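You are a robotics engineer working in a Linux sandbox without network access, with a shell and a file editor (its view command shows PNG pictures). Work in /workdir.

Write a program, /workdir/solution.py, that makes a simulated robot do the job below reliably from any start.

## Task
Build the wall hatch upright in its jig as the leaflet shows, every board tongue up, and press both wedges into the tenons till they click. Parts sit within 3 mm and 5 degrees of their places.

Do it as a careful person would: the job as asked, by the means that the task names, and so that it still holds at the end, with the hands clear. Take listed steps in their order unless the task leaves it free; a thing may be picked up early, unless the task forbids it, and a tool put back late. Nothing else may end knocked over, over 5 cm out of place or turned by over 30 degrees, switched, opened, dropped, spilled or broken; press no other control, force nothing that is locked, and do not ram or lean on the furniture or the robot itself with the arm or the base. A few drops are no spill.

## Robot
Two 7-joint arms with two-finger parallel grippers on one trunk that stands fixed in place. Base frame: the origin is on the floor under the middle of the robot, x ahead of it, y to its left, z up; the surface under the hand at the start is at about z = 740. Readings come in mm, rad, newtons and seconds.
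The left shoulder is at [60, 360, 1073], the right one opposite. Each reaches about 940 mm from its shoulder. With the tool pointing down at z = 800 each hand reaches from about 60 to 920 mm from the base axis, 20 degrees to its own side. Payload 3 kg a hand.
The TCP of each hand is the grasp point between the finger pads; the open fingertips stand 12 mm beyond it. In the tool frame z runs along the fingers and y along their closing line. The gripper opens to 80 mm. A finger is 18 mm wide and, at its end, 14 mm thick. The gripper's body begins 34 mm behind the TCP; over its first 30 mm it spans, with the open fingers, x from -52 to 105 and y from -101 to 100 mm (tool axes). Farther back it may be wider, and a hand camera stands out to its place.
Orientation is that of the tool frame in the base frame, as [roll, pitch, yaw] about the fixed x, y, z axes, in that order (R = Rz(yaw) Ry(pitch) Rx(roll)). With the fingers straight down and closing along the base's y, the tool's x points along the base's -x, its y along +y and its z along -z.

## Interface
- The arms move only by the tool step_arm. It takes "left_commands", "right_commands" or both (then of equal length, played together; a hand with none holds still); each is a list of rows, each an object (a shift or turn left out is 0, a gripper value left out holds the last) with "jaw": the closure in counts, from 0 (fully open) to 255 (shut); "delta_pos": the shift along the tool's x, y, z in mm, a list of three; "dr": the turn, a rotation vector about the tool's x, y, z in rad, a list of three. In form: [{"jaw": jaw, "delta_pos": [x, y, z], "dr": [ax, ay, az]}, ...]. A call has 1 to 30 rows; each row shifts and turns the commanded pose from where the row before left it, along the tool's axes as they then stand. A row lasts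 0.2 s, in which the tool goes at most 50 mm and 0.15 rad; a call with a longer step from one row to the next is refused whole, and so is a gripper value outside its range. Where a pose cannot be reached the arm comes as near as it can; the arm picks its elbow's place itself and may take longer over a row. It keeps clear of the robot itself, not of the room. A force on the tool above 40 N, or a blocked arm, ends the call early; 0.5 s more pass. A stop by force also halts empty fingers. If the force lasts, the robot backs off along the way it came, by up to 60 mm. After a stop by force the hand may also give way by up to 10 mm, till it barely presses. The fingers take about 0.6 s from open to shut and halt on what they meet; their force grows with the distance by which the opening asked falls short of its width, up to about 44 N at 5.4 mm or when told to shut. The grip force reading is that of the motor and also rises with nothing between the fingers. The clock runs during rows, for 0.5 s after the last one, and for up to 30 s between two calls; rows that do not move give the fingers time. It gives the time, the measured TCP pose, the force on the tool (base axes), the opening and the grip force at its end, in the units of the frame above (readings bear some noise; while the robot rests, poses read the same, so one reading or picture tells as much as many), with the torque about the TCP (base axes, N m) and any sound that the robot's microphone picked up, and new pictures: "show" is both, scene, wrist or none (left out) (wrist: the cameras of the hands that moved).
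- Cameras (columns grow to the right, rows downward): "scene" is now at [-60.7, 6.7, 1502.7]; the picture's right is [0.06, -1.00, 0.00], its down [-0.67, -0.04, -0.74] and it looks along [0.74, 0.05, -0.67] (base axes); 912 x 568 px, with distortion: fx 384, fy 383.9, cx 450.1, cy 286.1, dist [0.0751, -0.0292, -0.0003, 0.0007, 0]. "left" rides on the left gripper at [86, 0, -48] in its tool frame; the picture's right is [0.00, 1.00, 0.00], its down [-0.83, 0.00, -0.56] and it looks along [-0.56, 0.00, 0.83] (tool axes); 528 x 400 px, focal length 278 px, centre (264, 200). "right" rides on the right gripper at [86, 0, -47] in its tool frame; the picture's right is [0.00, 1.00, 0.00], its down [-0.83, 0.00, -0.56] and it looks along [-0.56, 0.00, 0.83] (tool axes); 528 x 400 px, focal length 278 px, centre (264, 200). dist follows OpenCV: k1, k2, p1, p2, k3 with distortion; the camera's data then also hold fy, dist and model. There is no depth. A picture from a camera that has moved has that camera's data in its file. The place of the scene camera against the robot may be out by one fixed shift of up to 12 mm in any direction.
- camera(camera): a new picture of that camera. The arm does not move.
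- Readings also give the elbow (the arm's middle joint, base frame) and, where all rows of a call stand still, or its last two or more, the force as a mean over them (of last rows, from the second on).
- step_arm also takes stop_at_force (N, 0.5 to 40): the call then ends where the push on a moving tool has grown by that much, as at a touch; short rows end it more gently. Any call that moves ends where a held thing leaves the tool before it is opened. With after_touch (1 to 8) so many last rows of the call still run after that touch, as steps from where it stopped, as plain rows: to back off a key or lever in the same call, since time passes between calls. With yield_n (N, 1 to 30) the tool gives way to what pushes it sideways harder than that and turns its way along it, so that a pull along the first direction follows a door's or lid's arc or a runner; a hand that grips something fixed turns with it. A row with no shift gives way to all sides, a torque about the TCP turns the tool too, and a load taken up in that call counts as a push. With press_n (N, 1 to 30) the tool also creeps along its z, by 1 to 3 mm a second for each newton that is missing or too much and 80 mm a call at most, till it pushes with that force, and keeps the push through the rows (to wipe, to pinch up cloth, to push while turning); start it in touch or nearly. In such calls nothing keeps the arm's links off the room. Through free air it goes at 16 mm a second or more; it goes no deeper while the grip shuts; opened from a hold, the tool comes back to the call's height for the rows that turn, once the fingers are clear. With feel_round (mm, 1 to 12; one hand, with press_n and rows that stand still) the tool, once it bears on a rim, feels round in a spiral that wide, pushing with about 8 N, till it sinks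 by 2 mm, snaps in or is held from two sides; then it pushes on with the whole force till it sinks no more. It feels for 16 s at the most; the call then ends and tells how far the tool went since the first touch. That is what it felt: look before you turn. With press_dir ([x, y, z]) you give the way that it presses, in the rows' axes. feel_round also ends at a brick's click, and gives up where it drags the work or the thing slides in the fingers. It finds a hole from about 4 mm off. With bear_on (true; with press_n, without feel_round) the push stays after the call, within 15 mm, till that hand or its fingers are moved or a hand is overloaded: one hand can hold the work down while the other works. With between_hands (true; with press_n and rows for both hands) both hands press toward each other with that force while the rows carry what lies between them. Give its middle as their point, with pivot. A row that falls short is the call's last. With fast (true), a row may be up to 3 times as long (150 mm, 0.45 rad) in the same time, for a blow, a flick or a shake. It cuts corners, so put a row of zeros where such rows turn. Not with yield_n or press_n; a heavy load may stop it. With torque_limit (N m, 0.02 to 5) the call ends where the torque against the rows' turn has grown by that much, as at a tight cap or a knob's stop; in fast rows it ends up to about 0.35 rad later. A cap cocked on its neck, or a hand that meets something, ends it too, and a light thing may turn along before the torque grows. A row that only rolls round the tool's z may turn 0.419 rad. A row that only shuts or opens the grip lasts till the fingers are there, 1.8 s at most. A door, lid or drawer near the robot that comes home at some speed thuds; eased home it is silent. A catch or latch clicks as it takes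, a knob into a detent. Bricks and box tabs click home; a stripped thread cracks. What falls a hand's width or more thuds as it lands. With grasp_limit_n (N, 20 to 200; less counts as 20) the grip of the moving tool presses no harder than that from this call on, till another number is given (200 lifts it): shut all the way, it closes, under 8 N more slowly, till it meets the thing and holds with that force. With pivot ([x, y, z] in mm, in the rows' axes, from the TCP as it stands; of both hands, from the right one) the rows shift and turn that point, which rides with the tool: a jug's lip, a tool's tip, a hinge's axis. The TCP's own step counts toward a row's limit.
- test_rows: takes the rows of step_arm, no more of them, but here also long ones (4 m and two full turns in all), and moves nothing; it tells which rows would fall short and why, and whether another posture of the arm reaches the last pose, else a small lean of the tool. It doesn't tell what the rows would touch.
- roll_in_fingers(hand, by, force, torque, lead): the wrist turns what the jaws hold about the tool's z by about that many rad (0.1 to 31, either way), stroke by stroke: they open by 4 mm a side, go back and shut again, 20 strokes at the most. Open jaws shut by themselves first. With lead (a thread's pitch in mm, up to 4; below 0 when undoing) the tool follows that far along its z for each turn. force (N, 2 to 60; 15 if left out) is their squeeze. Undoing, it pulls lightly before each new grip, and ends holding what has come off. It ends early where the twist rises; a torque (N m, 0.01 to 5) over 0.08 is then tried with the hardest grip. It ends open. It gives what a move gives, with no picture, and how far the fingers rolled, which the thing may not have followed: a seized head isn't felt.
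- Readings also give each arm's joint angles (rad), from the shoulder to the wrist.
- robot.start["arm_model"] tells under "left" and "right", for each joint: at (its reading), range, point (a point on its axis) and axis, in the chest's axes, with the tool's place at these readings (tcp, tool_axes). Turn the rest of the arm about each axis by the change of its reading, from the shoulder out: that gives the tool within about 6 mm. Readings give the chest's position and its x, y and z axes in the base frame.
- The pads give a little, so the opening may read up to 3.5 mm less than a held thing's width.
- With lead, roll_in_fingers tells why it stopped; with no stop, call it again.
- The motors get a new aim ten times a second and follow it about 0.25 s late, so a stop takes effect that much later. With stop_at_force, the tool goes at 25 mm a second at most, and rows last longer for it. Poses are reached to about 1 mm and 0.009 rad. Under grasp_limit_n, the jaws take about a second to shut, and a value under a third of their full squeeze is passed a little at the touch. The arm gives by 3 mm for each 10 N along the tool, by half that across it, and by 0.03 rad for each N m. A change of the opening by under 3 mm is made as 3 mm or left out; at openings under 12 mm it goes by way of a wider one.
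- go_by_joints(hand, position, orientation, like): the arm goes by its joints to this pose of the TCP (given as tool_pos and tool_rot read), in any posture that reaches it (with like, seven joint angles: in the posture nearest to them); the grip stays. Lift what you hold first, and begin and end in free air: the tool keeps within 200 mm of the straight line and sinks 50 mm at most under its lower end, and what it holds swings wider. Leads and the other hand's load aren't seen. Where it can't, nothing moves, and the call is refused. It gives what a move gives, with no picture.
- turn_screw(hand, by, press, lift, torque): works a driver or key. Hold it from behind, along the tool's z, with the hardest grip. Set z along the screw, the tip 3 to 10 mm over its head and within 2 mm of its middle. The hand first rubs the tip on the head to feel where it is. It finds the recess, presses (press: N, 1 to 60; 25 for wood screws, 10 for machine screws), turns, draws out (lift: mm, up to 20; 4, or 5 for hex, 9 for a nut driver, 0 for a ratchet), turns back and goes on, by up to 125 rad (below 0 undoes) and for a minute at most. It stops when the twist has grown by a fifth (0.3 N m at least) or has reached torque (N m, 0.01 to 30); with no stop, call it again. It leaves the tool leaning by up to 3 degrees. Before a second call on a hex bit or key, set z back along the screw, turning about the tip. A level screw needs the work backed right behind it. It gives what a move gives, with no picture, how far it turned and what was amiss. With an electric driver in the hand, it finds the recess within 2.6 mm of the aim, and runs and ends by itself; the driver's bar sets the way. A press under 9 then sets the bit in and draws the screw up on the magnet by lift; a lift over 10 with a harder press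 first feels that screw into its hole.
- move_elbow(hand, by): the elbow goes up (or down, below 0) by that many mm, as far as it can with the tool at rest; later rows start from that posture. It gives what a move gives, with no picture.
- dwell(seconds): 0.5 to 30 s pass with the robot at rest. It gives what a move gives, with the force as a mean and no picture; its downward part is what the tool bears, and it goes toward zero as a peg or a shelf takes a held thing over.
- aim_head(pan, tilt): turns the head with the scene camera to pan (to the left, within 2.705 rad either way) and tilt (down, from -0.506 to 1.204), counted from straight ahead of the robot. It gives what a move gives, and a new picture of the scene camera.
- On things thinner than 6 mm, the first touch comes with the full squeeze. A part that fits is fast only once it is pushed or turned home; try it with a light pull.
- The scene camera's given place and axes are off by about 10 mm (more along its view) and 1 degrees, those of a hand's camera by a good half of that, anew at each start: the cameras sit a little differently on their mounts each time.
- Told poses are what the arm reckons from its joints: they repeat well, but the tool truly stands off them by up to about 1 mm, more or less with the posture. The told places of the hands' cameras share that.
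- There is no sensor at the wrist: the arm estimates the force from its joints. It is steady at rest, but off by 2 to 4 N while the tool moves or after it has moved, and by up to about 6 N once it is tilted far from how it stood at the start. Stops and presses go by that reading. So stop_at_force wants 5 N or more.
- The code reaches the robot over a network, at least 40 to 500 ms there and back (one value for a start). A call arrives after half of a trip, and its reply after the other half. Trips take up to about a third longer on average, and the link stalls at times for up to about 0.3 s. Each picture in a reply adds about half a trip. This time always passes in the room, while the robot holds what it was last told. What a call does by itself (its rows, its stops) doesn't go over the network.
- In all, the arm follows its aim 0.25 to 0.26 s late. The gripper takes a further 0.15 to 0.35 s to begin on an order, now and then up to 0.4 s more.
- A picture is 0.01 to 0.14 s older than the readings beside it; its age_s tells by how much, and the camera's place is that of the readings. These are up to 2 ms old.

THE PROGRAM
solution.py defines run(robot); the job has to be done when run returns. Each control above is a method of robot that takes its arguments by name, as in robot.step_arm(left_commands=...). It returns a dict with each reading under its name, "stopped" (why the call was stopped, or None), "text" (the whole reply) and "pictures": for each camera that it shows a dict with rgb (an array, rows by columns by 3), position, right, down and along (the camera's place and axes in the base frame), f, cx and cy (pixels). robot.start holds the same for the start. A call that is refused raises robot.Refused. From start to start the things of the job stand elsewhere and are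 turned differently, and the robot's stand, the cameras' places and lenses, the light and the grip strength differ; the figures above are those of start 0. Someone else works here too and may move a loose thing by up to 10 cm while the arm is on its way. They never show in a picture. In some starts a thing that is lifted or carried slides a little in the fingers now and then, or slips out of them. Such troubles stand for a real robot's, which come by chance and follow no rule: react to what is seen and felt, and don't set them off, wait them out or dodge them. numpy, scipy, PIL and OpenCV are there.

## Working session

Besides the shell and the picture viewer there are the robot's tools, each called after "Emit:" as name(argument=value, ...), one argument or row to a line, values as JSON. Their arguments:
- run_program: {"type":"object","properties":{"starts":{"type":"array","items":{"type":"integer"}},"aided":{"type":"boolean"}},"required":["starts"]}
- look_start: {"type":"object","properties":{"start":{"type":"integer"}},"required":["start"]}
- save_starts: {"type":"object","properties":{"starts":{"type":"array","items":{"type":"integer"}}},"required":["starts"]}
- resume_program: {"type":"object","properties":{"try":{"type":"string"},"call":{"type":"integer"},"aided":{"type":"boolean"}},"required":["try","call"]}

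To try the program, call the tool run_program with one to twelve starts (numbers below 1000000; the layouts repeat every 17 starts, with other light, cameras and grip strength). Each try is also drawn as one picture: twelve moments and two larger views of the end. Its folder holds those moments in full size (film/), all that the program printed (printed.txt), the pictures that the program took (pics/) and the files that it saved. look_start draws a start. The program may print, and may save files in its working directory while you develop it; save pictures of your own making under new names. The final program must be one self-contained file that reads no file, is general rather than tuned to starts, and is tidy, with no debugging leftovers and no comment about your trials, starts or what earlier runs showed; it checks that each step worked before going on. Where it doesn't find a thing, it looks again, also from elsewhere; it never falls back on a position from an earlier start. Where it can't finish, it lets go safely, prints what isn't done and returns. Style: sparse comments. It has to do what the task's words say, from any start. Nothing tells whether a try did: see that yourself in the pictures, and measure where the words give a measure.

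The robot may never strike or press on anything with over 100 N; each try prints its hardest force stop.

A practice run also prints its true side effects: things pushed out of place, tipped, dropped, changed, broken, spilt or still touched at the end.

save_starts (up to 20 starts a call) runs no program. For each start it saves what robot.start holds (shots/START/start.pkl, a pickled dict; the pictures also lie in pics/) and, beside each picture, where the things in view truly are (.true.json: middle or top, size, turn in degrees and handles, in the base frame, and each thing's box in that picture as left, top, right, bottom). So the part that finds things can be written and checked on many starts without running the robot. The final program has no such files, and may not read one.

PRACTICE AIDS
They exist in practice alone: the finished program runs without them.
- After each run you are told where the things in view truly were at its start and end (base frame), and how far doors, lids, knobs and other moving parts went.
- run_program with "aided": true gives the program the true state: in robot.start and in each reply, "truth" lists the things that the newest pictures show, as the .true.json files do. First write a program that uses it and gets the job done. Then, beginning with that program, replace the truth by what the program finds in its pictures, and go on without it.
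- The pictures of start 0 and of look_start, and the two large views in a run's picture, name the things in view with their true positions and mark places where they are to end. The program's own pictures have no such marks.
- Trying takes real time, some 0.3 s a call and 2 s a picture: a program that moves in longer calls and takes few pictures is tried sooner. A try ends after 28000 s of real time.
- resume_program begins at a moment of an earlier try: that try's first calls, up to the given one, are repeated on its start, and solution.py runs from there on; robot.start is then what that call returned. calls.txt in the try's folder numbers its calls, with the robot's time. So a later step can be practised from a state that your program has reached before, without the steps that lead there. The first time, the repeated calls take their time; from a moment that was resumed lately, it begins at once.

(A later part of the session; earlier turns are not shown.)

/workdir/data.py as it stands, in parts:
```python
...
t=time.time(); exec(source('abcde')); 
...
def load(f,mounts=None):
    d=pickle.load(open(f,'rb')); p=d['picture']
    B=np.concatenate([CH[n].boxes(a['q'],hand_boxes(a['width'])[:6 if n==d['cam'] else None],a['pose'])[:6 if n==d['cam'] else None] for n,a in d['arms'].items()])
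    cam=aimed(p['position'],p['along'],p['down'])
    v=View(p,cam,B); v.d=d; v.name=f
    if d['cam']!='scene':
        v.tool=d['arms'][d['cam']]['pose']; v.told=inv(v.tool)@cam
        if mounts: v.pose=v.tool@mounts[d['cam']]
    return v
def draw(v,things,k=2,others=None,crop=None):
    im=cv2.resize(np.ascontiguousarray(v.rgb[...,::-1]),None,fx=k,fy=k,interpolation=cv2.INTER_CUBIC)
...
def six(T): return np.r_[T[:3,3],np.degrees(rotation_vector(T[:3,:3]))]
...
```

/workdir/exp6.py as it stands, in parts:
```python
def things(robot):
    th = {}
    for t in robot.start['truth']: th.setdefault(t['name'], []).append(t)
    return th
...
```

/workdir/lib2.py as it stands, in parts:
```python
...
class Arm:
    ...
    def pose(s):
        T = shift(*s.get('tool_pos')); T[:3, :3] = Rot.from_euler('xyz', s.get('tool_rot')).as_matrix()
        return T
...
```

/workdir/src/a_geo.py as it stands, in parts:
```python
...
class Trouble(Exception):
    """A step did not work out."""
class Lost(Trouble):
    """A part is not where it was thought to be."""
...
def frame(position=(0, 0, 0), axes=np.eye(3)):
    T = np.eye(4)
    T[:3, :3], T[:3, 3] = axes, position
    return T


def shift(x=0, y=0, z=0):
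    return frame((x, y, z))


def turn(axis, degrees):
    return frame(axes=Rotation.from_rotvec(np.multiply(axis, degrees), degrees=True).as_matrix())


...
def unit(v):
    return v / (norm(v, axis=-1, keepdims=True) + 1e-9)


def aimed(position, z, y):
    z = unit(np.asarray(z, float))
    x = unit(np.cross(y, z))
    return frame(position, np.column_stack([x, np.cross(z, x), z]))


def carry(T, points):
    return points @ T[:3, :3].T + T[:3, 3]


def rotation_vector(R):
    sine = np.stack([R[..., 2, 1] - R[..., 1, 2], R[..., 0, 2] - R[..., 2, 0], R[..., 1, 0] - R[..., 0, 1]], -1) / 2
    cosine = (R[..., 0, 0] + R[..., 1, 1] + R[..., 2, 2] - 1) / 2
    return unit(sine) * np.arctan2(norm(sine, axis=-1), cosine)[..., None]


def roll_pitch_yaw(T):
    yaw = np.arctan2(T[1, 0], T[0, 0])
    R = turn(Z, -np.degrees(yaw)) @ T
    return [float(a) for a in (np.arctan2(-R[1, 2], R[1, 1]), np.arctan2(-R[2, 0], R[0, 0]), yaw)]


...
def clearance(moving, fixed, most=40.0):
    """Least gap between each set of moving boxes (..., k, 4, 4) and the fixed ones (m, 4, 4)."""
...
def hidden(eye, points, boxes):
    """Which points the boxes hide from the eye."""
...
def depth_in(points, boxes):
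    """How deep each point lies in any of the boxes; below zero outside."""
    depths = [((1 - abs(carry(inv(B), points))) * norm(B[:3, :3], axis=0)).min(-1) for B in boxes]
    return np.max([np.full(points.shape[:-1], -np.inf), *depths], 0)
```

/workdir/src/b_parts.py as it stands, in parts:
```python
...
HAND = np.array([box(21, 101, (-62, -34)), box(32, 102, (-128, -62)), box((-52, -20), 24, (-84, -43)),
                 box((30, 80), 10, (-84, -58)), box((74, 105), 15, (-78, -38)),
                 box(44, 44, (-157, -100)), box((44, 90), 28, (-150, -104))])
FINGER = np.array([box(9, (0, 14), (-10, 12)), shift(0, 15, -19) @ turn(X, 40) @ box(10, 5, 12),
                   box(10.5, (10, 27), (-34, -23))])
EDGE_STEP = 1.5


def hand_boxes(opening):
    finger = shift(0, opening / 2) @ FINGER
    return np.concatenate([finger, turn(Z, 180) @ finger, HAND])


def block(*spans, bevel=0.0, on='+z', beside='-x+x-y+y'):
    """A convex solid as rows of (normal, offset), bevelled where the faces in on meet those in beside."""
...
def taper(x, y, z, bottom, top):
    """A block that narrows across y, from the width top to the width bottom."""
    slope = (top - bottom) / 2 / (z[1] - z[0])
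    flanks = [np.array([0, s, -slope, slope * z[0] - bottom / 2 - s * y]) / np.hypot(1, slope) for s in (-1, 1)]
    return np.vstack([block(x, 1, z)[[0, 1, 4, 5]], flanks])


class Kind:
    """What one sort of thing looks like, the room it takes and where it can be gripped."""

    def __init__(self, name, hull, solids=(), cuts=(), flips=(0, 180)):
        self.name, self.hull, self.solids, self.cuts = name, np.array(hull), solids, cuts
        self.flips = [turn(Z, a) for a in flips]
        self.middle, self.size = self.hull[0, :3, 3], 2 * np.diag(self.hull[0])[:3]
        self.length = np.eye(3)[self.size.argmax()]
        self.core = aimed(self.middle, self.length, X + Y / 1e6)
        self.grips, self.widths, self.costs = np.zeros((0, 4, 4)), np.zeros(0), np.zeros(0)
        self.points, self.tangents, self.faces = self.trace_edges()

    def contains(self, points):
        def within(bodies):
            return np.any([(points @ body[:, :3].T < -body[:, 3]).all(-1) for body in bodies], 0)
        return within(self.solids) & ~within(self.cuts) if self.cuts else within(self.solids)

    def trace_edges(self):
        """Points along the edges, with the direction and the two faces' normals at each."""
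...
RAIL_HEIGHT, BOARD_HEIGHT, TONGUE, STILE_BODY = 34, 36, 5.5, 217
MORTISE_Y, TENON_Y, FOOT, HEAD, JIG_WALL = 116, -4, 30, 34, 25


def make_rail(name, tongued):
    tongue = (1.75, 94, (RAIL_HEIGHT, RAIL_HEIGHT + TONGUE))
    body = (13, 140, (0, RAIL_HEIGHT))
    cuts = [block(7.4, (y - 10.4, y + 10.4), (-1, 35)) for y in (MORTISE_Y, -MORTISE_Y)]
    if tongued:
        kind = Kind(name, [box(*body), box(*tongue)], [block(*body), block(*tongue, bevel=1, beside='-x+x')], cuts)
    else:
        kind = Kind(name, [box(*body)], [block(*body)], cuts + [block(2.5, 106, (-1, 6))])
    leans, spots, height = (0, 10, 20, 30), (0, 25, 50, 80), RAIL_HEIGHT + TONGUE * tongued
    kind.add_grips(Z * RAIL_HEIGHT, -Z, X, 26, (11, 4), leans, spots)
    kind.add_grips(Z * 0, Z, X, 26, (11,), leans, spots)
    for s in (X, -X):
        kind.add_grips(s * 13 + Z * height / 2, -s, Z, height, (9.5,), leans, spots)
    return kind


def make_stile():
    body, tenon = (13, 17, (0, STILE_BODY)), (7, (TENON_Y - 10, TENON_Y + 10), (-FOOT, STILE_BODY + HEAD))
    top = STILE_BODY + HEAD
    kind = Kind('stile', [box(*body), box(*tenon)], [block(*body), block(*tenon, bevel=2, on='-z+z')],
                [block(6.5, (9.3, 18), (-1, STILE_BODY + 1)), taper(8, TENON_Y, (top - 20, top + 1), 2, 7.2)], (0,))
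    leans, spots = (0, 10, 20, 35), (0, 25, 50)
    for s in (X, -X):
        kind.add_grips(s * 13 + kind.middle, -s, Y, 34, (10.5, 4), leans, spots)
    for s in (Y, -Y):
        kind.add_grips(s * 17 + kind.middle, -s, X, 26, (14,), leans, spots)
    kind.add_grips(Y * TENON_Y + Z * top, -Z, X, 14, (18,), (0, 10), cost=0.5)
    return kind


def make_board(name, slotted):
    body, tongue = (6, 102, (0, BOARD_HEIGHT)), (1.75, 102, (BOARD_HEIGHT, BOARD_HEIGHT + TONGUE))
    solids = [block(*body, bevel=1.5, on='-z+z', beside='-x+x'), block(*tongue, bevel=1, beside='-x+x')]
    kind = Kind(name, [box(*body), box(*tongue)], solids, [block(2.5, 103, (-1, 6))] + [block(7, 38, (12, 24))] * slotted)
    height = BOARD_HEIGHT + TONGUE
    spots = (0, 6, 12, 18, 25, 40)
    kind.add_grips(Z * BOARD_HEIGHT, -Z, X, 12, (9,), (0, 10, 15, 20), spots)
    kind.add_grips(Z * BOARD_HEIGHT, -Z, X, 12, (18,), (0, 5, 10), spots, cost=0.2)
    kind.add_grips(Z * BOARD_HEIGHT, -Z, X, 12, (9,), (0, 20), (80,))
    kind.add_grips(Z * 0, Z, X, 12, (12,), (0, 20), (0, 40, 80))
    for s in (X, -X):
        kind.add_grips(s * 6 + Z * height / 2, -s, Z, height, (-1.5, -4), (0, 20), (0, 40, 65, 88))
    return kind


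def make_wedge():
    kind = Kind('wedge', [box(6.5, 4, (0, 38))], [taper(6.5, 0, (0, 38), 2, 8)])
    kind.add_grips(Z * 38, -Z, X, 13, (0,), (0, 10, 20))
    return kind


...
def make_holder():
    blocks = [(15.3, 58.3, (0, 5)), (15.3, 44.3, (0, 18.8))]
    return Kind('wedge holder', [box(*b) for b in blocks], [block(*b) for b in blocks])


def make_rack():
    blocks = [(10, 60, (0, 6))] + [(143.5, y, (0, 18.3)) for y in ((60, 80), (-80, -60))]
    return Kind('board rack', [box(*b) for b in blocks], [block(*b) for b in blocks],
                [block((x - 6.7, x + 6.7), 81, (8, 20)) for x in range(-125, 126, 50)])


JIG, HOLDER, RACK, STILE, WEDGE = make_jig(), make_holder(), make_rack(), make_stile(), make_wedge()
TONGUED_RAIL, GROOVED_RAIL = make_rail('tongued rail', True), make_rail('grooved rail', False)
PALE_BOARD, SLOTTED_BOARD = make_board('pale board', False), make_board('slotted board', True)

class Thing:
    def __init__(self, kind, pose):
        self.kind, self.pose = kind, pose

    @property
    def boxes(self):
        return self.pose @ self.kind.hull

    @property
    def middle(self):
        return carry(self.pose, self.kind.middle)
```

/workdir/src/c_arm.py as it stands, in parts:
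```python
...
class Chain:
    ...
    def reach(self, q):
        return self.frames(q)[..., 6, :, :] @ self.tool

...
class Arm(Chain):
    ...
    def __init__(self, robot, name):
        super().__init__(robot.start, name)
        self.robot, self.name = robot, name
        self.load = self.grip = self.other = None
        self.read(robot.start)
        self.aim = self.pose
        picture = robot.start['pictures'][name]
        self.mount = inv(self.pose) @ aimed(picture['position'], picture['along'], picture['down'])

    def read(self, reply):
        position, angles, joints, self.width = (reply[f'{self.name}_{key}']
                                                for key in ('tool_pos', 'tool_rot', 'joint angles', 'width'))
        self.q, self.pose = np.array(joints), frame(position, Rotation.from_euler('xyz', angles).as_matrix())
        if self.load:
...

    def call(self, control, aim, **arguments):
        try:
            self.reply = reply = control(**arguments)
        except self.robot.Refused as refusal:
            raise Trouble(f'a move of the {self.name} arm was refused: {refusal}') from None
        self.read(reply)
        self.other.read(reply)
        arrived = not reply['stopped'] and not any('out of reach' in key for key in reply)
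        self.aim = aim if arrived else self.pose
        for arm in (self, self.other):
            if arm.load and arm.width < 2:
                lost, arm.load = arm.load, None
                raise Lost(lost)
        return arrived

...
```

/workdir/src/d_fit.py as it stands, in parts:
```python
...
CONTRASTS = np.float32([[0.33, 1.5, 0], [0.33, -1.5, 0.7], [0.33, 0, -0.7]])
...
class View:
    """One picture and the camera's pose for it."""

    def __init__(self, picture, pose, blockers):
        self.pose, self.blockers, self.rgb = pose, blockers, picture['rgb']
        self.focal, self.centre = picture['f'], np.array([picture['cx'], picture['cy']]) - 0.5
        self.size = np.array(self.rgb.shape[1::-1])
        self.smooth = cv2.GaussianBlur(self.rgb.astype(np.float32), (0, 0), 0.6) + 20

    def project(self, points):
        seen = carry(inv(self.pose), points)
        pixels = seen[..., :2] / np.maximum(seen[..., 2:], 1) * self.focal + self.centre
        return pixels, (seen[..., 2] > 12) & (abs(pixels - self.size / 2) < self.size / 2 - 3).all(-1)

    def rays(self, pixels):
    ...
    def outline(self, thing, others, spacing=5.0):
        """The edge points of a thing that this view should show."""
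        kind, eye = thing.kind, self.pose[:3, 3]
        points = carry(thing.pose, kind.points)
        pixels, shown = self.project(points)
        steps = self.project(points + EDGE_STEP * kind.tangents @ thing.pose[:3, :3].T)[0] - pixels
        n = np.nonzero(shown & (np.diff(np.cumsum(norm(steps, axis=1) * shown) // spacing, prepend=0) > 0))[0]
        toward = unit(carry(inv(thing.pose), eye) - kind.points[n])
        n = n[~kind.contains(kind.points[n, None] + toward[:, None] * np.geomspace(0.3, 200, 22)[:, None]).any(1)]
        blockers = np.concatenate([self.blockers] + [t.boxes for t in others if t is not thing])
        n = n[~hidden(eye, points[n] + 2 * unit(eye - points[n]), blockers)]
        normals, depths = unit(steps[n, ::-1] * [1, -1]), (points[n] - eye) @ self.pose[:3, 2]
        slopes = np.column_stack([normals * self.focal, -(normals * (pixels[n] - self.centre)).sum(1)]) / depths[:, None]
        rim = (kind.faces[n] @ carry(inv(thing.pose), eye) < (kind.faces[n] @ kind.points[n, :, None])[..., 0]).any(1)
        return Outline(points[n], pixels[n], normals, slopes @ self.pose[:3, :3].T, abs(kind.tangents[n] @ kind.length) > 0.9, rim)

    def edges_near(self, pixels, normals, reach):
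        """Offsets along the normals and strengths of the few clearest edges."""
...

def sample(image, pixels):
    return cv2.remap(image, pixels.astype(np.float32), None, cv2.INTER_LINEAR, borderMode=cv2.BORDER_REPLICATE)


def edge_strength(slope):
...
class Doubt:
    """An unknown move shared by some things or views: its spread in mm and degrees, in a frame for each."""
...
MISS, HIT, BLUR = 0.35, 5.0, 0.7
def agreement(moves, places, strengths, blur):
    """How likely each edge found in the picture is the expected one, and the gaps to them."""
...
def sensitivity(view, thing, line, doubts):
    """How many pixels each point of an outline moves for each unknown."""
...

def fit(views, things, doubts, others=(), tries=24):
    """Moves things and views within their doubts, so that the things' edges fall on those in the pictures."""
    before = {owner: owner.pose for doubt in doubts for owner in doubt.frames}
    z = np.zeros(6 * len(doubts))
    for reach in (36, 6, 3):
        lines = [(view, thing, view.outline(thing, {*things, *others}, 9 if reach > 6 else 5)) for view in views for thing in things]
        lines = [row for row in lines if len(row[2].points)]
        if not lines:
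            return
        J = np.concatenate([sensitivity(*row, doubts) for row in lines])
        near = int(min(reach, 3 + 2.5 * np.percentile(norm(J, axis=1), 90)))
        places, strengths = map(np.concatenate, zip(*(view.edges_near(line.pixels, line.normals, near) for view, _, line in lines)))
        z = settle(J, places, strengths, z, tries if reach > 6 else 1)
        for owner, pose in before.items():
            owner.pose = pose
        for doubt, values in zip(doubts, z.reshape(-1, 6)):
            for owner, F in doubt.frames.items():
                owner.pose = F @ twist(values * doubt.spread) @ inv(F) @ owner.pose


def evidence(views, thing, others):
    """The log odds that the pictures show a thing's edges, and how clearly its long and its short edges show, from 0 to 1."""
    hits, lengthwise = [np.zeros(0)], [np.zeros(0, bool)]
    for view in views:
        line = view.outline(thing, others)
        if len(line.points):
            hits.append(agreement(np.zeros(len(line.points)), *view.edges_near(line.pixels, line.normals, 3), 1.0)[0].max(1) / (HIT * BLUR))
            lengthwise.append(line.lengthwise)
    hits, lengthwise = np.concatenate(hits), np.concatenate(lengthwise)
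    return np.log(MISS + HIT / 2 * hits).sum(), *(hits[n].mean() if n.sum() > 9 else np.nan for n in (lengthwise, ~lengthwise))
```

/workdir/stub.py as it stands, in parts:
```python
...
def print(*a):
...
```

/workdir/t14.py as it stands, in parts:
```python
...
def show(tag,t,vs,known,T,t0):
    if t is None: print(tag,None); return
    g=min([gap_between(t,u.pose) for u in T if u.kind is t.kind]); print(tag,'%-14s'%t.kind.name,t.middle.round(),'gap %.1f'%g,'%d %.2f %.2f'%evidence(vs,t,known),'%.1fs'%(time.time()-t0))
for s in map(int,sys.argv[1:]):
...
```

```bash
cd /workdir && cat > src/e_find.py <<'E'


# ---------------------------------------------------------------- finding things

BINS = 12
OUTLOOKS = unit(RANDOM.normal(size=(300, 3)))


@functools.lru_cache(24)
def edge_strengths(view):
    """How clear an edge is near each pixel, for each direction."""
    logs = np.log(view.smooth) @ CONTRASTS
    gx, gy = cv2.Sobel(logs, -1, 1, 0, scale=1 / 8), cv2.Sobel(logs, -1, 0, 1, scale=1 / 8)
    y, x = np.mgrid[-5:6, -5:6]
    maps = []
    for angle in np.arange(BINS) * np.pi / BINS:
        c, s = np.float32([np.cos(angle), np.sin(angle)])
        along, across = x * c + y * s, y * c - x * s
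        streak = np.exp(-along ** 2 / 14 - across ** 2 / 0.4)
        a, b = (cv2.filter2D(g, -1, streak / streak.sum()) for g in (gx, gy))
        slope, crosswise = (np.sqrt(g ** 2 @ np.ones(3, np.float32)) for g in (b * c - a * s, a * c + b * s))
        ridge = slope >= cv2.dilate(slope, np.uint8((abs(along) < 0.6) & (abs(across) < 1.5)))
        maps.append(cv2.GaussianBlur(cv2.dilate(edge_strength(slope - 1.5 * crosswise) * ridge, np.ones((3, 3))), (0, 0), 0.7))
    return np.uint8(np.array(maps) * 255)


class Clues:
    """The edges of one colour that a picture shows beside the known things."""

    def __init__(self, view, colour, known):
        self.view, eye = view, view.pose[:3, 3]
        rows, columns = np.mgrid[1:view.size[1]:3, 1:view.size[0]:3]
        far = eye + 1000 * view.rays(np.stack([columns, rows], -1).reshape(-1, 2))
        free = np.uint8(~hidden(eye, far, np.concatenate([view.blockers, known]))).reshape(rows.shape)
        free = cv2.erode(cv2.resize(free, view.size, interpolation=cv2.INTER_NEAREST), np.ones((5, 5)))
        coloured = cv2.dilate(cv2.medianBlur(np.uint8(view.coloured(colour)), 3), np.ones((7, 7)))
        odds = np.int8(50 * np.log(MISS + np.linspace(0, 3, 256)))
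        self.odds = np.pad(odds[edge_strengths(view) * coloured] * np.int8(free), ((0, 0), (1, 1), (1, 1)))
        grey = np.uint8(np.clip(110 * np.log(view.smooth[..., 1] / 27), 0, 255))
        ends = cv2.createLineSegmentDetector().detect(grey)[0]
        ends = np.zeros((0, 2, 2)) if ends is None else ends.reshape(-1, 2, 2)
        useful = sample(free * coloured, np.linspace(ends[:, 0], ends[:, 1], 9)).mean(0) > 0.4 if len(ends) else False
        self.segments = unit(view.rays(ends[useful & (norm(ends[:, 0] - ends[:, 1], axis=1) > 15)]))
        self.planes = unit(np.cross(self.segments[:, 0], self.segments[:, 1]))

    def look_up(self, poses, points, tangents):
        """The log odds of edges at some points, for each of many poses."""
        view = self.view
        lens = np.array([[view.focal, 0, view.centre[0] + 1.5], [0, view.focal, view.centre[1] + 1.5], [0, 0, 1]])
        P = np.float32(lens @ (inv(view.pose) @ poses)[:, :3]).swapaxes(0, 1)
        (u, v, w), (du, dv, dw) = P[..., :3] @ np.float32(points.T) + P[..., 3:], P[..., :3] @ np.float32(tangents.T)
        u, v = u / w.clip(1), v / w.clip(1)
        bins = np.int32(np.arctan2(dv - v * dw, du - u * dw) * (BINS / np.pi) + BINS + 0.5) % BINS
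        return self.odds[bins, np.int32(v.clip(0, view.size[1] + 1)), np.int32(u.clip(0, view.size[0] + 1))] / np.float32(50)


@functools.cache
def sketch(kind):
    """A few of a kind's edge points, with the short edges well represented, and how well each shows from each side."""

    def showing(n, ways):
        facing = (kind.faces[n] @ ways.T > 0).all(1).T
        return ~kind.contains(kind.points[n, None] + ways[:, None, None] * np.geomspace(0.3, 200, 14)[:, None]).any(2) * (1 - 0.7 * facing)

    lengthwise = abs(kind.tangents @ kind.length) > 0.9
    weights = showing(slice(None), OUTLOOKS[:30]).mean(0) ** 2 * np.where(lengthwise, 2 / lengthwise.sum(), 1 / (~lengthwise).sum())
    n = np.searchsorted(np.cumsum(weights), (np.arange(160) + 0.5) / 160 * weights.sum())
    return kind.points[n], kind.tangents[n], np.float32(showing(n, OUTLOOKS))


def likeness(clues, kind, poses):
    points, tangents, showing = sketch(kind)
    total = np.zeros(len(poses))
    for clue, n in itertools.product(clues, np.array_split(np.arange(len(poses)), 1 + len(poses) // 1000)):
        toward = ((clue.view.pose[:3, 3] - poses[n, :3, 3])[:, None] @ poses[n, :3, :3])[:, 0] - kind.middle
        total[n] += (clue.look_up(poses[n], points, tangents) * showing[(toward @ OUTLOOKS.T).argmax(1)]).sum(1)
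    return total


def straight_edges(clues, region, longest):
    """Frames, z along the edge, on the straight edges that several pictures show within a box."""
    lines = [np.zeros((0, 2, 3))]
    for a, b in itertools.permutations(clues, 2):
        i, j = np.nonzero(abs(a.planes @ b.planes.T) < 0.985)
        eye, other_eye, planes = a.view.pose[:3, 3], b.view.pose[:3, 3], b.planes[j, None]
        ends = eye + (planes @ (other_eye - eye) / ((a.segments[i] * planes).sum(2) + 1e-9))[..., None] * a.segments[i]
        sides = (np.cross(b.segments[j], (ends.mean(1) - other_eye)[:, None]) * planes).sum(2)
        lengths = norm(ends[:, 0] - ends[:, 1], axis=1)
        lines.append(ends[(sides[:, 0] > 0) & (sides[:, 1] < 0) & (depth_in(ends, [region]) > 0).all(1)
                          & (lengths > 0.1 * longest + 10) & (lengths < longest + 8)])
    lines = np.concatenate(lines)
    middles, ways = lines.mean(1), lines[:, 1] - lines[:, 0]
    stretched = np.zeros((len(lines), 4, 4))
    stretched[:, :3, 2], stretched[:, :3, 3], stretched[:, 3, 3] = ways, middles, 1
    merit = sum(clue.look_up(stretched, np.linspace(-Z, Z, 16) * 0.55, np.tile(Z, (16, 1))).mean(1) for clue in clues)
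    merit, ways, found = merit * norm(ways, axis=1) ** 0.5, unit(ways), []
    while len(found) < 120 and merit.max(initial=0) > 0:
        i = merit.argmax()
        found.append(aimed(middles[i], ways[i], np.cross(Z + 1e-3, ways[i])))
        merit[(norm(np.cross(lines - middles[i], ways[i]), axis=2).max(1) < 2) & (norm(middles - middles[i], axis=1) < longest / 2)] = 0
    return np.reshape(found, (-1, 4, 4))


def along_edges(kind, lines):
    """Poses that lay one of the kind's long edges on one of the lines."""
    across = np.cross(X, kind.length)
    corners = [aimed(carry(kind.hull[0], a * X + b * across), c * kind.length, X)
               for a in (1, -1) for b in (1, -1) for c in (1, -1)[:3 - len(kind.flips)]]
    rolls = np.array([turn(Z, roll) for roll in range(0, 360, 15)])
    return (lines[:, None, None] @ rolls[:, None] @ inv(corners)).reshape(-1, 4, 4)


def leeway(kind, mm):
    """Spreads of shift and turn, in the part's axes, that move its edges by about so much."""
    return mm, np.degrees(mm / np.where(kind.length, 20, kind.size.max() / 2))


def shaken(kind, poses, mm, count=50):
    """Each pose and some others near it."""
    draws = RANDOM.normal(size=(2, len(poses), count, 3)) * np.linspace(0, 1.3, count)[:, None]
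    shifts, turns = (draw * spread for draw, spread in zip(draws, leeway(kind, mm)))
    moves = np.tile(np.eye(4), (len(poses), count, 1, 1))
    moves[..., :3, 3] = shifts
    moves[..., :3, :3] = Rotation.from_rotvec(turns.reshape(-1, 3), degrees=True).as_matrix().reshape(-1, count, 3, 3)
    return poses[:, None] @ frame(kind.middle) @ moves @ frame(-kind.middle)


def best_guesses(clues, kind, poses, ground=None, count=4):
    """Thins out and improves rough poses of a kind down to a few; with ground, to those that rest on these boxes."""

    def best_of(choices, keep):
        flat = choices.reshape(-1, 4, 4)
        merit = np.full(len(flat), -np.inf)
        n = slice(None) if ground is None else abs(clearance(flat[:, None] @ kind.hull[:1], ground, 20.0) - 2.5) < 6.5
        merit[n] = likeness(clues, kind, flat[n])
        merit = merit.reshape(choices.shape[:2])
        poses, merit, kept = choices[np.arange(len(choices)), merit.argmax(1)], merit.max(1), []
        marks = (poses @ kind.hull[0])[:, :3] @ [[1, -1, 1], [1, -1, -1], [1, -1, 1], [1, 1, 1]]
        while len(kept) < keep and merit.max() > -np.inf:
            kept.append(merit.argmax())
            merit[norm(marks - marks[kept[-1]], axis=1).max(1) < 5] = -np.inf
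        return poses[kept]

    slides = np.array([frame(kind.length * d) for d in np.arange(-40, 41) * kind.size.max() / 90])
    poses = best_of(poses[:, None], 25 * count) if len(poses) else poses
    for mm, keep in ((1.8, 6), (1.2, 3), (0.7, 1)):
        if len(poses):
            poses = best_of(poses[:, None] @ slides, 2 * keep * count)
            poses = best_of(shaken(kind, poses, mm), keep * count)
    return poses


def refit(views, thing, others, mm=1.5):
    fit(views, [thing], [Doubt(leeway(thing.kind, mm), (thing, thing.pose @ frame(thing.kind.middle)))], others, tries=6)


def gap_between(thing, pose):
    """How far a thing's corners are from where they would be at another pose."""
    corners = carry(thing.kind.hull[0], CORNERS)
    return min(norm(carry(thing.pose @ flip, corners) - carry(pose, corners), axis=1).max() for flip in thing.kind.flips)


def identify(views, guess, kinds, others):
    """The best reading of a guess: as any look-alike kind, either way round."""
    readings = []
    for kind, half_turn in itertools.product(kinds, [np.eye(4)] + [turn(axis, 180) for axis in (X, Y, Z)]):
        if kind.colour == guess.kind.colour and sorted(kind.size)[:2] == sorted(guess.kind.size)[:2]:
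            thing = Thing(kind, guess.pose @ guess.kind.core @ half_turn @ inv(kind.core))
            if not any(t.kind is kind and gap_between(t, thing.pose) < 5 for t in readings):
                readings.append(thing)
    for thing in readings:
        refit(views, thing, others)
    return max(readings, key=lambda thing: evidence(views, thing, others).odds)


def find_part(views, kinds, known, bench, region):
    """The likeliest part of one of the kinds in the pictures, besides the known things."""
    taken, guesses = np.concatenate([t.boxes for t in known]), []
    for colour in {kind.colour for kind in kinds}:
        clues = [Clues(view, colour, taken) for view in views]
        for kind in (kind for kind in kinds if kind.colour == colour):
            seeds = along_edges(kind, straight_edges(clues, region, kind.size.max()))
            guesses += [Thing(kind, pose) for pose in best_guesses(clues, kind, seeds, [bench, *taken])]
    for guess in guesses:
        refit(views, guess, known)
    if guesses:
        return identify(views, max(guesses, key=lambda guess: evidence(views, guess, known).odds), kinds, known)
E
python - <<'E'
s=open('src/d_fit.py').read()
s=s.replace('''    def __init__(self, picture, pose, blockers):
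        self.pose, self.blockers, self.rgb = pose, blockers, picture['rgb']
''','''    def __init__(self, picture, pose, blockers, bench_tint=0.0):
        self.pose, self.blockers, self.rgb, self.bench_tint = pose, blockers, picture['rgb'], bench_tint
''')
s=s.replace('''    def project(self''','''    @functools.cached_property
    def tints(self):
        return -np.diff(np.log(cv2.GaussianBlur(self.smooth, (0, 0), 0.8)))

    def coloured(self, colour):
        return (abs(self.tints - self.bench_tint - colour[0]) < colour[1]).all(-1)

    def project(self''')
s=s.replace('''        rim = (kind.faces[n] @ carry(inv(thing.pose), eye) < (kind.faces[n] @ kind.points[n, :, None])[..., 0]).any(1)
''','''        rim = (kind.faces[n] @ carry(inv(thing.pose), eye) < (kind.faces[n] @ kind.points[n, :, None])[..., 0]).any(1)
''')
i=s.index('def evidence(')
s=s[:i]+'''Evidence = collections.namedtuple('Evidence', 'odds long_edges short_edges colour')


def evidence(views, thing, others):
    """The log odds that the pictures show a thing, and the shares of its edges and colour that show; nan where out of sight."""
    odds, long_edges, short_edges, colour = 0.0, [], [], []
    body = carry(thing.pose, thing.kind.inside)
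    for view in views:
        line = view.outline(thing, others)
        if len(line.points):
            places, strengths = view.edges_near(line.pixels, line.normals, 3)
            odds += np.log(MISS + agreement(np.zeros(len(places)), places, strengths, BLUR)[0].sum(1)).sum()
            hits = (strengths * np.exp(-0.5 * places ** 2)).max(1)
            long_edges.extend(hits[line.lengthwise & line.rim])
            short_edges.extend(hits[~line.lengthwise & line.rim])
            pixels, shown = view.project(body)
            shown &= ~hidden(view.pose[:3, 3], body, np.concatenate([view.blockers] + [t.boxes for t in others if t is not thing]))
            colour.extend(view.coloured(thing.kind.colour)[tuple(np.int32(pixels[shown, ::-1] + 0.5).T)])
    return Evidence(odds, *(np.mean(values) if len(values) > 7 else np.nan for values in (long_edges, short_edges, colour)))
'''
open('src/d_fit.py','w').write(s)
s=open('src/b_parts.py').read()
s=s.replace("def __init__(self, name, hull, solids=(), cuts=(), flips=(0, 180)):\n        self.name, self.hull, self.solids, self.cuts = name, np.array(hull), solids, cuts",
"def __init__(self, name, colour, hull, solids, cuts=(), flips=(0, 180)):\n        self.name, self.colour, self.hull, self.solids, self.cuts = name, colour, np.array(hull), solids, cuts")
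s=s.replace("""        self.points, self.tangents, self.faces = self.trace_edges()
""","""        self.points, self.tangents, self.faces = self.trace_edges()
        scattered = np.concatenate([carry(B, RANDOM.uniform(-0.8, 0.8, (40, 3))) for B in self.hull])
        self.inside = scattered[self.contains(scattered)]
""")
s=s.replace("EDGE_STEP = 1.5\n","""EDGE_STEP = 1.5
# Log ratios red / green and green / blue, less those of the bench top, with their tolerances.
BROWN, PALE, GREEN = ((0.135, 0.02), (0.085, 0.07)), ((0.005, 0.015), (0.05, 0.06)), ((-0.19, -0.04), (0.1, 0.06))
""")
s=s.replace("kind = Kind(name, [box(*body), box(*tongue)], [block","kind = Kind(name, BROWN, [box(*body), box(*tongue)], [block").replace("Kind(name, [box(*body)], ","Kind(name, BROWN, [box(*body)], ")
s=s.replace("Kind('stile', ","Kind('stile', BROWN, ").replace("Kind('wedge', ","Kind('wedge', BROWN, ").replace("kind = Kind(name, [box(*body), box(*tongue)], solids,","kind = Kind(name, BROWN if slotted else PALE, [box(*body), box(*tongue)], solids,\n               ")
for n in ('jig','wedge holder','board rack'): s=s.replace(f"Kind('{n}', ",f"Kind('{n}', GREEN, ")
open('src/b_parts.py','w').write(s)
s=open('data.py').read()
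s=s.replace("    return v\ndef draw","""        key=(f.rsplit('/',1)[0],d['cam'])
        if key not in TINT:
            TINT[key]=0; TINT[key]=np.median(load(sorted(glob.glob(key[0]+f'/*calib_{key[1]}.pkl'))[0]).tints.reshape(-1,2),0)
        v.bench_tint=TINT[key]
    return v
TINT={}
def draw""")
open('data.py','w').write(s)
E
sed -i "s/'%d %.2f %.2f'%evidence/'%d %.2f %.2f %.2f'%evidence/" t14.py; python t14.py 2 3 7 11
```

```text
2 tongued rail   [792. 209. 757.] gap 2.5 1010 0.51 0.51 1.00 4.7s
2 stile          [782. 275. 754.] gap 1.9 684 0.56 0.40 1.00 2.7s
2 stile          [829. 360. 754.] gap 1.5 577 0.51 0.44 1.00 2.5s
2 grooved rail   [811. 453. 758.] gap 2.0 546 0.45 0.47 1.00 1.4s
   false stile          [1107.  216.  758.] gap 414.7 135 0.46 0.27 0.17 1.4s
   false grooved rail   [1107.  247.  759.] gap 466.0 142 0.44 0.41 0.27 1.2s
   false pale board     [976. 477. 863.] gap 903.1 -348 0.15 0.19 0.50 1.7s
   false None
   board pale board     [ 694. -306.  772.] gap 6.7 892 0.62 0.23 1.00 1.9s
   board pale board     [1020.  223.  760.] gap 546.3 82 0.61 0.36 0.00 1.0s
   false pale board     [1024.  285.  758.] gap 608.7 32 0.61 nan 0.00 0.9s
3 tongued rail   [734. 212. 757.] gap 2.0 1294 0.59 0.65 1.00 4.0s
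3 stile          [768. 276. 753.] gap 1.6 838 0.64 0.51 1.00 2.5s
3 stile          [764. 363. 753.] gap 1.9 794 0.62 0.60 1.00 2.5s
3 grooved rail   [751. 450. 756.] gap 2.3 776 0.62 0.57 1.00 1.5s
   false stile          [1123.  540.  789.] gap 455.2 -34 0.27 0.15 0.12 1.3s
   false grooved rail   [1071.  463.  804.] gap 388.9 50 0.43 0.26 0.20 1.1s
   false pale board     [970. 250. 757.] gap 563.1 450 0.47 0.38 0.15 1.5s
   false wedge          [1088.  478.  757.] gap 646.4 20 0.41 0.38 0.22 1.1s
   board pale board     [ 579. -603.  798.] gap 352.9 18 0.35 0.07 0.00 1.5s
   board pale board     [ 694. -305.  772.] gap 7.3 774 0.59 0.24 1.00 1.3s
   false pale board     [ 579. -603.  798.] gap 353.0 25 0.39 0.06 0.00 1.0s
7 tongued rail   [742. 193. 756.] gap 3.0 1077 0.53 0.54 1.00 4.0s
7 stile          [820. 261. 752.] gap 1.9 601 0.52 0.45 1.00 2.5s
7 stile          [760. 344. 752.] gap 2.4 584 0.49 0.51 1.00 2.5s
7 grooved rail   [736. 414. 755.] gap 2.6 559 0.50 0.44 1.00 1.3s
   false stile          [1115.  225.  771.] gap 462.1 -37 0.19 0.14 0.42 1.2s
   false grooved rail   [1110.  213.  759.] gap 505.1 63 0.39 0.10 0.14 1.1s
   false pale board     [1039.  461.  833.] gap 897.3 -86 0.21 0.11 0.48 1.3s
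   false None
   board pale board     [ 647. -305.  772.] gap 7.9 838 0.50 0.26 0.97 2.1s
   board pale board     [ 721. -269.  787.] gap 61.3 549 0.50 0.19 0.36 1.5s
   false pale board     [ 720. -269.  782.] gap 61.2 481 0.44 0.24 0.52 1.4s
11 tongued rail   [748. 197. 757.] gap 1.9 1318 0.65 0.68 1.00 3.9s
11 stile          [758. 270. 753.] gap 1.3 875 0.64 0.49 1.00 2.7s
11 stile          [738. 342. 753.] gap 1.4 839 0.63 0.58 1.00 2.7s
11 grooved rail   [739. 423. 757.] gap 1.8 730 0.58 0.54 1.00 1.4s
   false stile          [1109.  138.  756.] gap 556.8 144 0.46 0.20 0.04 1.5s
   false grooved rail   [1109.  144.  756.] gap 532.9 169 0.49 0.23 0.13 1.2s
   false pale board     [1030.  195.  761.] gap 531.1 386 0.45 0.39 0.18 1.5s
   false wedge          [1075.  416.  761.] gap 591.5 51 0.51 0.37 0.58 1.1s
   board pale board     [1056.  247.  772.] gap 578.4 34 0.61 0.43 0.41 1.6s
   board pale board     [1061.  251.  768.] gap 589.7 24 0.41 0.44 0.32 1.1s
   false pale board     [1013.  189.  760.] gap 518.0 85 0.46 0.24 0.00 1.0s
```

```bash
cd /workdir && python - <<'E'
import re
# ---------------- parts
s=open('src/b_parts.py').read()
s=s.replace("def __init__(self, name, colour, hull, solids, cuts=(), flips=(0, 180)):\n        self.name, self.colour, self.hull, self.solids, self.cuts = name, colour, np.array(hull), solids, cuts\n",
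"def __init__(self, name, colour, hull, solids, cuts=(), marks=(), flips=(0, 180)):\n        self.name, self.colour, self.hull, self.solids, self.cuts = name, colour, np.array(hull), solids, cuts\n        self.marks = np.array(marks, float)\n")
s=s.replace('''    """What one sort of thing looks like, the room it takes and where it can be gripped."""''','''    """What one sort of thing looks like, the room it takes, where it can be gripped and which marks on it lead the way in."""''')
i=s.index("    if tongued:\n"); j=s.index("    leans, spots, height")
s=s[:i]+'''    marks = [(0, MORTISE_Y, 0), (0, -MORTISE_Y, 0)]
    if tongued:
        kind = Kind(name, BROWN, [box(*body), box(*tongue)], [block(*body), block(*tongue, bevel=1, beside='-x+x')], cuts, marks)
    else:
        kind = Kind(name, BROWN, [box(*body)], [block(*body)], cuts + [block(2.5, 106, (-1, 6))], marks)
'''+s[j:]
s=s.replace("(top - 20, top + 1), 2, 7.2)], (0,))","(top - 20, top + 1), 2, 7.2)],\n                [(0, TENON_Y, -FOOT)], flips=(0,))")
s=s.replace("[block(7, 38, (12, 24))] * slotted)","[block(7, 38, (12, 24))] * slotted, [(0, 102, 0), (0, -102, 0)])")
s=s.replace("[taper(6.5, 0, (0, 38), 2, 8)])","[taper(6.5, 0, (0, 38), 2, 8)], marks=[(0, 0, 0)])")
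i=s.index("def make_rack"); j=s.index("JIG, HOLDER")
s=s[:i]+'''def make_rack():
    strips, ends = ((60, 80), (-80, -60)), [-143.5, *(x + side for x in NOTCHES for side in (-6.7, 6.7)), 143.5]
    blocks = [(143.5, y, (0, 8)) for y in strips] + [(10, 60, (0, 6))]
    blocks += [(x, y, (0, 18.3)) for x in zip(ends[::2], ends[1::2]) for y in strips]
    return Kind('board rack', GREEN, [box(*b) for b in blocks], [block(*b) for b in blocks])


'''+s[j:]
s=s.replace("= 116, -4, 30, 34, 25\n","= 116, -4, 30, 34, 25\nNOTCHES = range(-125, 126, 50)\n")
s=s.replace('''

class Thing:''','''PARTS = collections.Counter({TONGUED_RAIL: 1, STILE: 2, PALE_BOARD: 5, SLOTTED_BOARD: 1, GROOVED_RAIL: 1, WEDGE: 2})
NESTS = {RACK: [((PALE_BOARD, SLOTTED_BOARD), shift(x, 0, 8)) for x in NOTCHES],
         HOLDER: [((WEDGE,), shift(0, y, 6)) for y in (25, -25)]}


class Thing:''')
open('src/b_parts.py','w').write(s)

# ---------------- arms
s=open('src/c_arm.py').read()
s=s.replace('''        self.load = self.grip = self.other = None
        self.read(robot.start)
        self.aim = self.pose
        picture = robot.start['pictures'][name]
        self.mount = inv(self.pose) @ aimed(picture['position'], picture['along'], picture['down'])
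''','''        self.load = self.grip = self.other = None
        self.read(robot.start)
        self.aim, self.heard = self.pose, ''
        self.picture, self.bench_tint = robot.start['pictures'][name], 0.0
        self.mount = inv(self.pose) @ told_pose(self.picture)
''')
i=s.index("    def call(self")
s=s[:i]+'''    def view_from(self, tool, opening):
        """What the camera would have before it at a tool pose."""
        blockers = np.concatenate([tool @ hand_boxes(opening)[:2 * len(FINGER)], self.other.body])
        return View(self.picture, tool @ self.mount, blockers, self.bench_tint)

    def shoot(self):
        self.picture = self.take_in(self.robot.camera(camera=self.name))['pictures'][self.name]
        return self.view_from(self.pose, self.width)

    def take_in(self, reply):
        self.heard += str(reply.get('heard', ''))
        for arm in (self, self.other):
            arm.read(reply)
        for arm in (self, self.other):
            if arm.load and arm.width < 2:
                lost, arm.load = arm.load, None
                raise Lost(lost)
        return reply

    def call(self, control, aim, **arguments):
        """Makes a move; tells whether it went all the way."""
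        reply = control(**arguments)
        arrived = not reply['stopped'] and not any('out of reach' in key for key in reply)
        self.read(reply)
        self.aim = aim if arrived else self.pose
        self.take_in(reply)
        if 'left the tool' in str(reply['stopped']):
            self.take_in(self.robot.dwell(seconds=0.6))
        return arrived

    def step(self, aim, rows, **options):
        return self.call(self.robot.step_arm, aim, **{f'{self.name}_commands': rows}, **options)

    def slide(self, goal, stride=25, **options):
        """A straight move of the tool."""
        start = self.aim
        way, spin = (goal - start)[:3, 3], rotation_vector(start[:3, :3].T @ goal[:3, :3])
        n = min(29, int(1 + max(norm(way) / stride, norm(spin) / 0.1)))
        axes = start[:3, :3] @ Rotation.from_rotvec(np.arange(n)[:, None] * spin / n).as_matrix()
        return self.step(goal, [{'delta_pos': (way @ a / n).tolist(), 'dr': (spin / n).tolist()} for a in axes] + [{}], **options)

    def feel_in(self, down):
        self.step(self.aim, [{}] * 3, press_n=10, feel_round=3, press_dir=(down @ self.aim[:3, :3]).tolist())
        self.aim = self.pose

    def jaws(self, opening):
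        self.step(self.aim, [{'jaw': round(255 * (1 - min(opening, 80) / 80))}])

    def swing(self, q, pose):
        """Goes to a nearby posture by the joints or, where the robot refuses that, by short straight moves."""
        try:
            arrived = self.call(self.robot.go_by_joints, pose, hand=self.name, position=pose[:3, 3].tolist(),
                                orientation=roll_pitch_yaw(pose), like=q.tolist())
        except self.robot.Refused:
            arrived = all(self.slide(stop) for stop in [*self.reach(np.linspace(self.q, q, 7)[1:-1]), pose])
        if not arrived:
            raise Trouble(f'the {self.name} arm was stopped on its way')


def told_pose(picture):
    return aimed(picture['position'], picture['along'], picture['down'])
'''
open('src/c_arm.py','w').write(s)

# ---------------- fit
s=open('src/d_fit.py').read()
s=s.replace('''        self.smooth = cv2.GaussianBlur(self.rgb.astype(np.float32), (0, 0), 0.6) + 20

''','''
    @functools.cached_property
    def smooth(self):
        return cv2.GaussianBlur(self.rgb.astype(np.float32), (0, 0), 0.6) + 20

''')
s=s.replace('''    def coloured(self, colour):
        return (abs(self.tints - self.bench_tint - colour[0]) < colour[1]).all(-1)
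''','''    def tints_at(self, points):
        """The tints, against the bench's, where some points lie in the picture, and which of them lie in it."""
        pixels, shown = self.project(points)
        return self.tints[tuple(np.int32(pixels.clip(0, self.size - 1) + 0.5).T[::-1])] - self.bench_tint, shown
''')
s=s.replace('''def sample(''','''def matches(tints, colour):
    return (abs(tints - colour[0]) < colour[1]).all(-1)


def sample(''')
s=s.replace('''def fit(views, things, doubts, others=(), tries=24):
    """Moves things and views within their doubts, so that the things' edges fall on those in the pictures."""
''','''def wobble(view):
    """Doubt about where the arm held the camera."""
    return Doubt((0.8, 0.15), (view, view.pose))


def information(view, things, doubts, others):
    """What a picture from there should tell about the unknowns."""
    doubts = doubts + [wobble(view)]
    H = np.diag([0.0] * 6 * (len(doubts) - 1) + [1.0] * 6)
    for thing in things:
        line = view.outline(thing, others, 10)
        J = sensitivity(view, thing, line, doubts) / np.hypot(1.2, 0.6 * norm(line.pixels_per_mm, axis=1))[:, None]
        H += (J.T * np.where(line.rim, 1, 0.3)) @ J
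    return H[:-6, :-6] - H[:-6, -6:] @ inv(H[-6:, -6:]) @ H[-6:, :-6]


def fit(views, things, doubts, others, tries=24):
    """Moves things and views within their doubts, so that the things' edges fall on those in the pictures."""
''')
s=s.replace('''            pixels, shown = view.project(body)
''','''            tints, shown = view.tints_at(body)
''').replace("colour.extend(view.coloured(thing.kind.colour)[tuple(np.int32(pixels[shown, ::-1] + 0.5).T)])","colour.extend(matches(tints[shown], thing.kind.colour))")
s=s.replace('''Evidence = collections.namedtuple('Evidence', 'odds long_edges short_edges colour')
''','''class Evidence(collections.namedtuple('Evidence', 'odds long_edges short_edges colour')):
    @property
    def speaks_against(self):
        return self.long_edges < 0.33 or self.short_edges < 0.22 or self.colour < 0.75

    @property
    def convinces(self):
        return self.odds > 10 and not self.speaks_against
''')
open('src/d_fit.py','w').write(s)

s=open('src/e_find.py').read()
s=s.replace("np.uint8(view.coloured(colour))","np.uint8(matches(view.tints - view.bench_tint, colour))")
i=s.index("    for guess in guesses:\n        refit")
s=s[:i]+'''    for guess in guesses:
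        refit(views, guess, known)
    verdicts = {guess: evidence(views, guess, known) for guess in guesses}
    for guess in sorted(guesses, key=lambda guess: -verdicts[guess].odds):
        if verdicts[guess].colour > 0.7 and verdicts[guess].odds > 0:
            thing = identify(views, guess, kinds, known)
            if evidence(views, thing, known).convinces:
                return thing
    return None


CELL = 4


def bench_grid(height):
    return np.stack([*np.mgrid[400:1250:CELL, -800:800:CELL], np.full((213, 400), height)], -1)


def from_above(views, colour, height):
    """For each cell of a level grid over the bench, how many views show the colour there, and how many show the cell."""
    grid = bench_grid(height)
    coloured, shown = np.zeros((2, *grid.shape[:2]), np.float32)
    for view in views:
        tints, inside = view.tints_at(grid.reshape(-1, 3))
        coloured += (inside & matches(tints, colour)).reshape(shown.shape)
        shown += inside.reshape(shown.shape)
    return coloured, shown


def bench_tint(view, table):
    tints, shown = view.tints_at(bench_grid(table)[50:150, 75:-75].reshape(-1, 3))
    return view.bench_tint + np.median(tints[shown], 0) if shown.any() else view.bench_tint


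def find_fixture(views, kind, known, table):
    """A rough pose for a green fixture, by its footprint."""
    grid, foot = bench_grid(table + 14), carry(kind.hull[0], -Z)[2]
    green, shown = from_above(views, GREEN, table + 14)
    green = green / shown.clip(1) * (depth_in(grid - Z * 10, [B for t in known for B in t.boxes]) < -25)
    offsets = np.stack([*np.mgrid[-50:51, -50:51] * CELL, np.full((101, 101), foot + 4)], -1)
    best, pose = 0, None
    for yaw in range(-88, 90, 4):
        depth = depth_in(carry(turn(Z, -yaw), offsets), kind.hull[:3] @ np.diag([1, 1, 100, 1]))
        template = (depth > 0) - 0.5 * ((depth < -8) & (depth > -25))
        score = cv2.filter2D(np.float32(green), -1, template / (depth > 0).sum(), borderType=cv2.BORDER_CONSTANT)
        if score.max() > best:
            x, y, _ = grid.reshape(-1, 3)[score.argmax()]
            best, pose = score.max(), shift(x, y, table - foot) @ turn(Z, yaw)
    return Thing(kind, pose) if best > 0.2 else None
'''
open('src/e_find.py','w').write(s)
E
cat > t16.py <<'E'
from data import *
for s in range(2,14):
    p=load(f'runs/014_start{s}/000_survey_scene.pkl').d['picture']
    K=np.array([[p['f'],0,p['cx']-.5],[0,p.get('fy',p['f']),p['cy']-.5],[0,0,1]]); K2=K.copy(); K2[1,1]=p['f']
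    v=View(dict(p,rgb=cv2.undistort(p['rgb'],K,np.array(p.get('dist',[0]*5),float),None,K2)),told_pose(p),HAND[:0]); v.bench_tint=bench_tint(v,740)
    t0=time.time(); j=find_fixture([v],JIG,[],740); print(s,six(j.pose),'%.1fs'%(time.time()-t0),end=' ')
    for cam in('left','right'):
        vs=[load(f) for f in sorted(glob.glob(f'runs/014_start{s}/*calib_{cam}.pkl'))]
        print(six(find_fixture(vs,JIG,[],740).pose)[[0,1,5]],end=' ')
    M=pickle.load(open('mounts2.pkl','rb')); vs=[load(f,M[s]) for f in sorted(glob.glob(f'runs/014_start{s}/*calib*.pkl')+glob.glob(f'runs/014_start{s}/*over*.pkl'))]
    known=[Thing(JIG,shift(785,0,752))]
    for k in(RACK,HOLDER):
        t=find_fixture(vs,k,known,740); known.append(t); print(t and six(t.pose)[[0,1,5]],end=' ')
    print()
E
python t16.py
```

```text
2 [796.  24. 752.   0.   0.   0.] 0.2s [780.   4.   0.] [780.   4.   0.] [ 768. -304.    0.] [660.   0.   0.] 
3 [764.  -4. 752.   0.   0.   0.] 0.2s [780.   0.   0.] [780.  -8.   0.] [ 768. -304.    0.] [660.   0.   0.] 
4 [792.  16. 752.   0.   0.   0.] 0.2s [780.  -4.   0.] [784.   0.   0.] [ 768. -304.    0.] [660.   0.   0.] 
5 [776.  -4. 752.   0.   0.   0.] 0.2s [788.   0.   0.] [780.   0.   0.] [ 768. -304.    0.] [660.   0.   0.] 
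6 [808.  20. 752.   0.   0.   0.] 0.2s [788.   0.   0.] [784.   0.   0.] [ 768. -304.    0.] [660.   0.   0.] 
7 [772.   0. 752.   0.   0.   0.] 0.2s [780.  -4.   0.] [784.   0.   0.] [ 768. -304.    0.] [660.   0.   0.] 
8 [784.  -4. 752.   0.   0.   0.] 0.2s [780.  -4.   0.] [784.   0.   0.] [ 768. -304.    0.] [660.   0.   0.] 
9 [776.  -8. 752.   0.   0.   0.] 0.2s [784.   0.   0.] [784.   0.   0.] [ 768. -304.    0.] [660.   0.   0.] 
10 [760. -12. 752.   0.   0.  -4.] 0.2s [784.   0.   0.] [780.   0.   0.] [ 768. -304.    0.] [660.   0.   0.] 
11 [796.  16. 752.   0.   0.   0.] 0.2s [780.   0.   0.] [776.   0.   0.] [ 768. -304.    0.] [660.   0.   0.] 
12 [816. -20. 752.   0.   0.   0.] 0.2s [780.  -4.   0.] [784.  -4.   0.] [ 768. -304.    0.] [660.   0.   0.] 
13 [776.   0. 752.   0.   0.   0.] 0.2s [784.   0.   0.] [780.  -4.   0.] [ 768. -304.    0.] [660.   0.   0.] 
```

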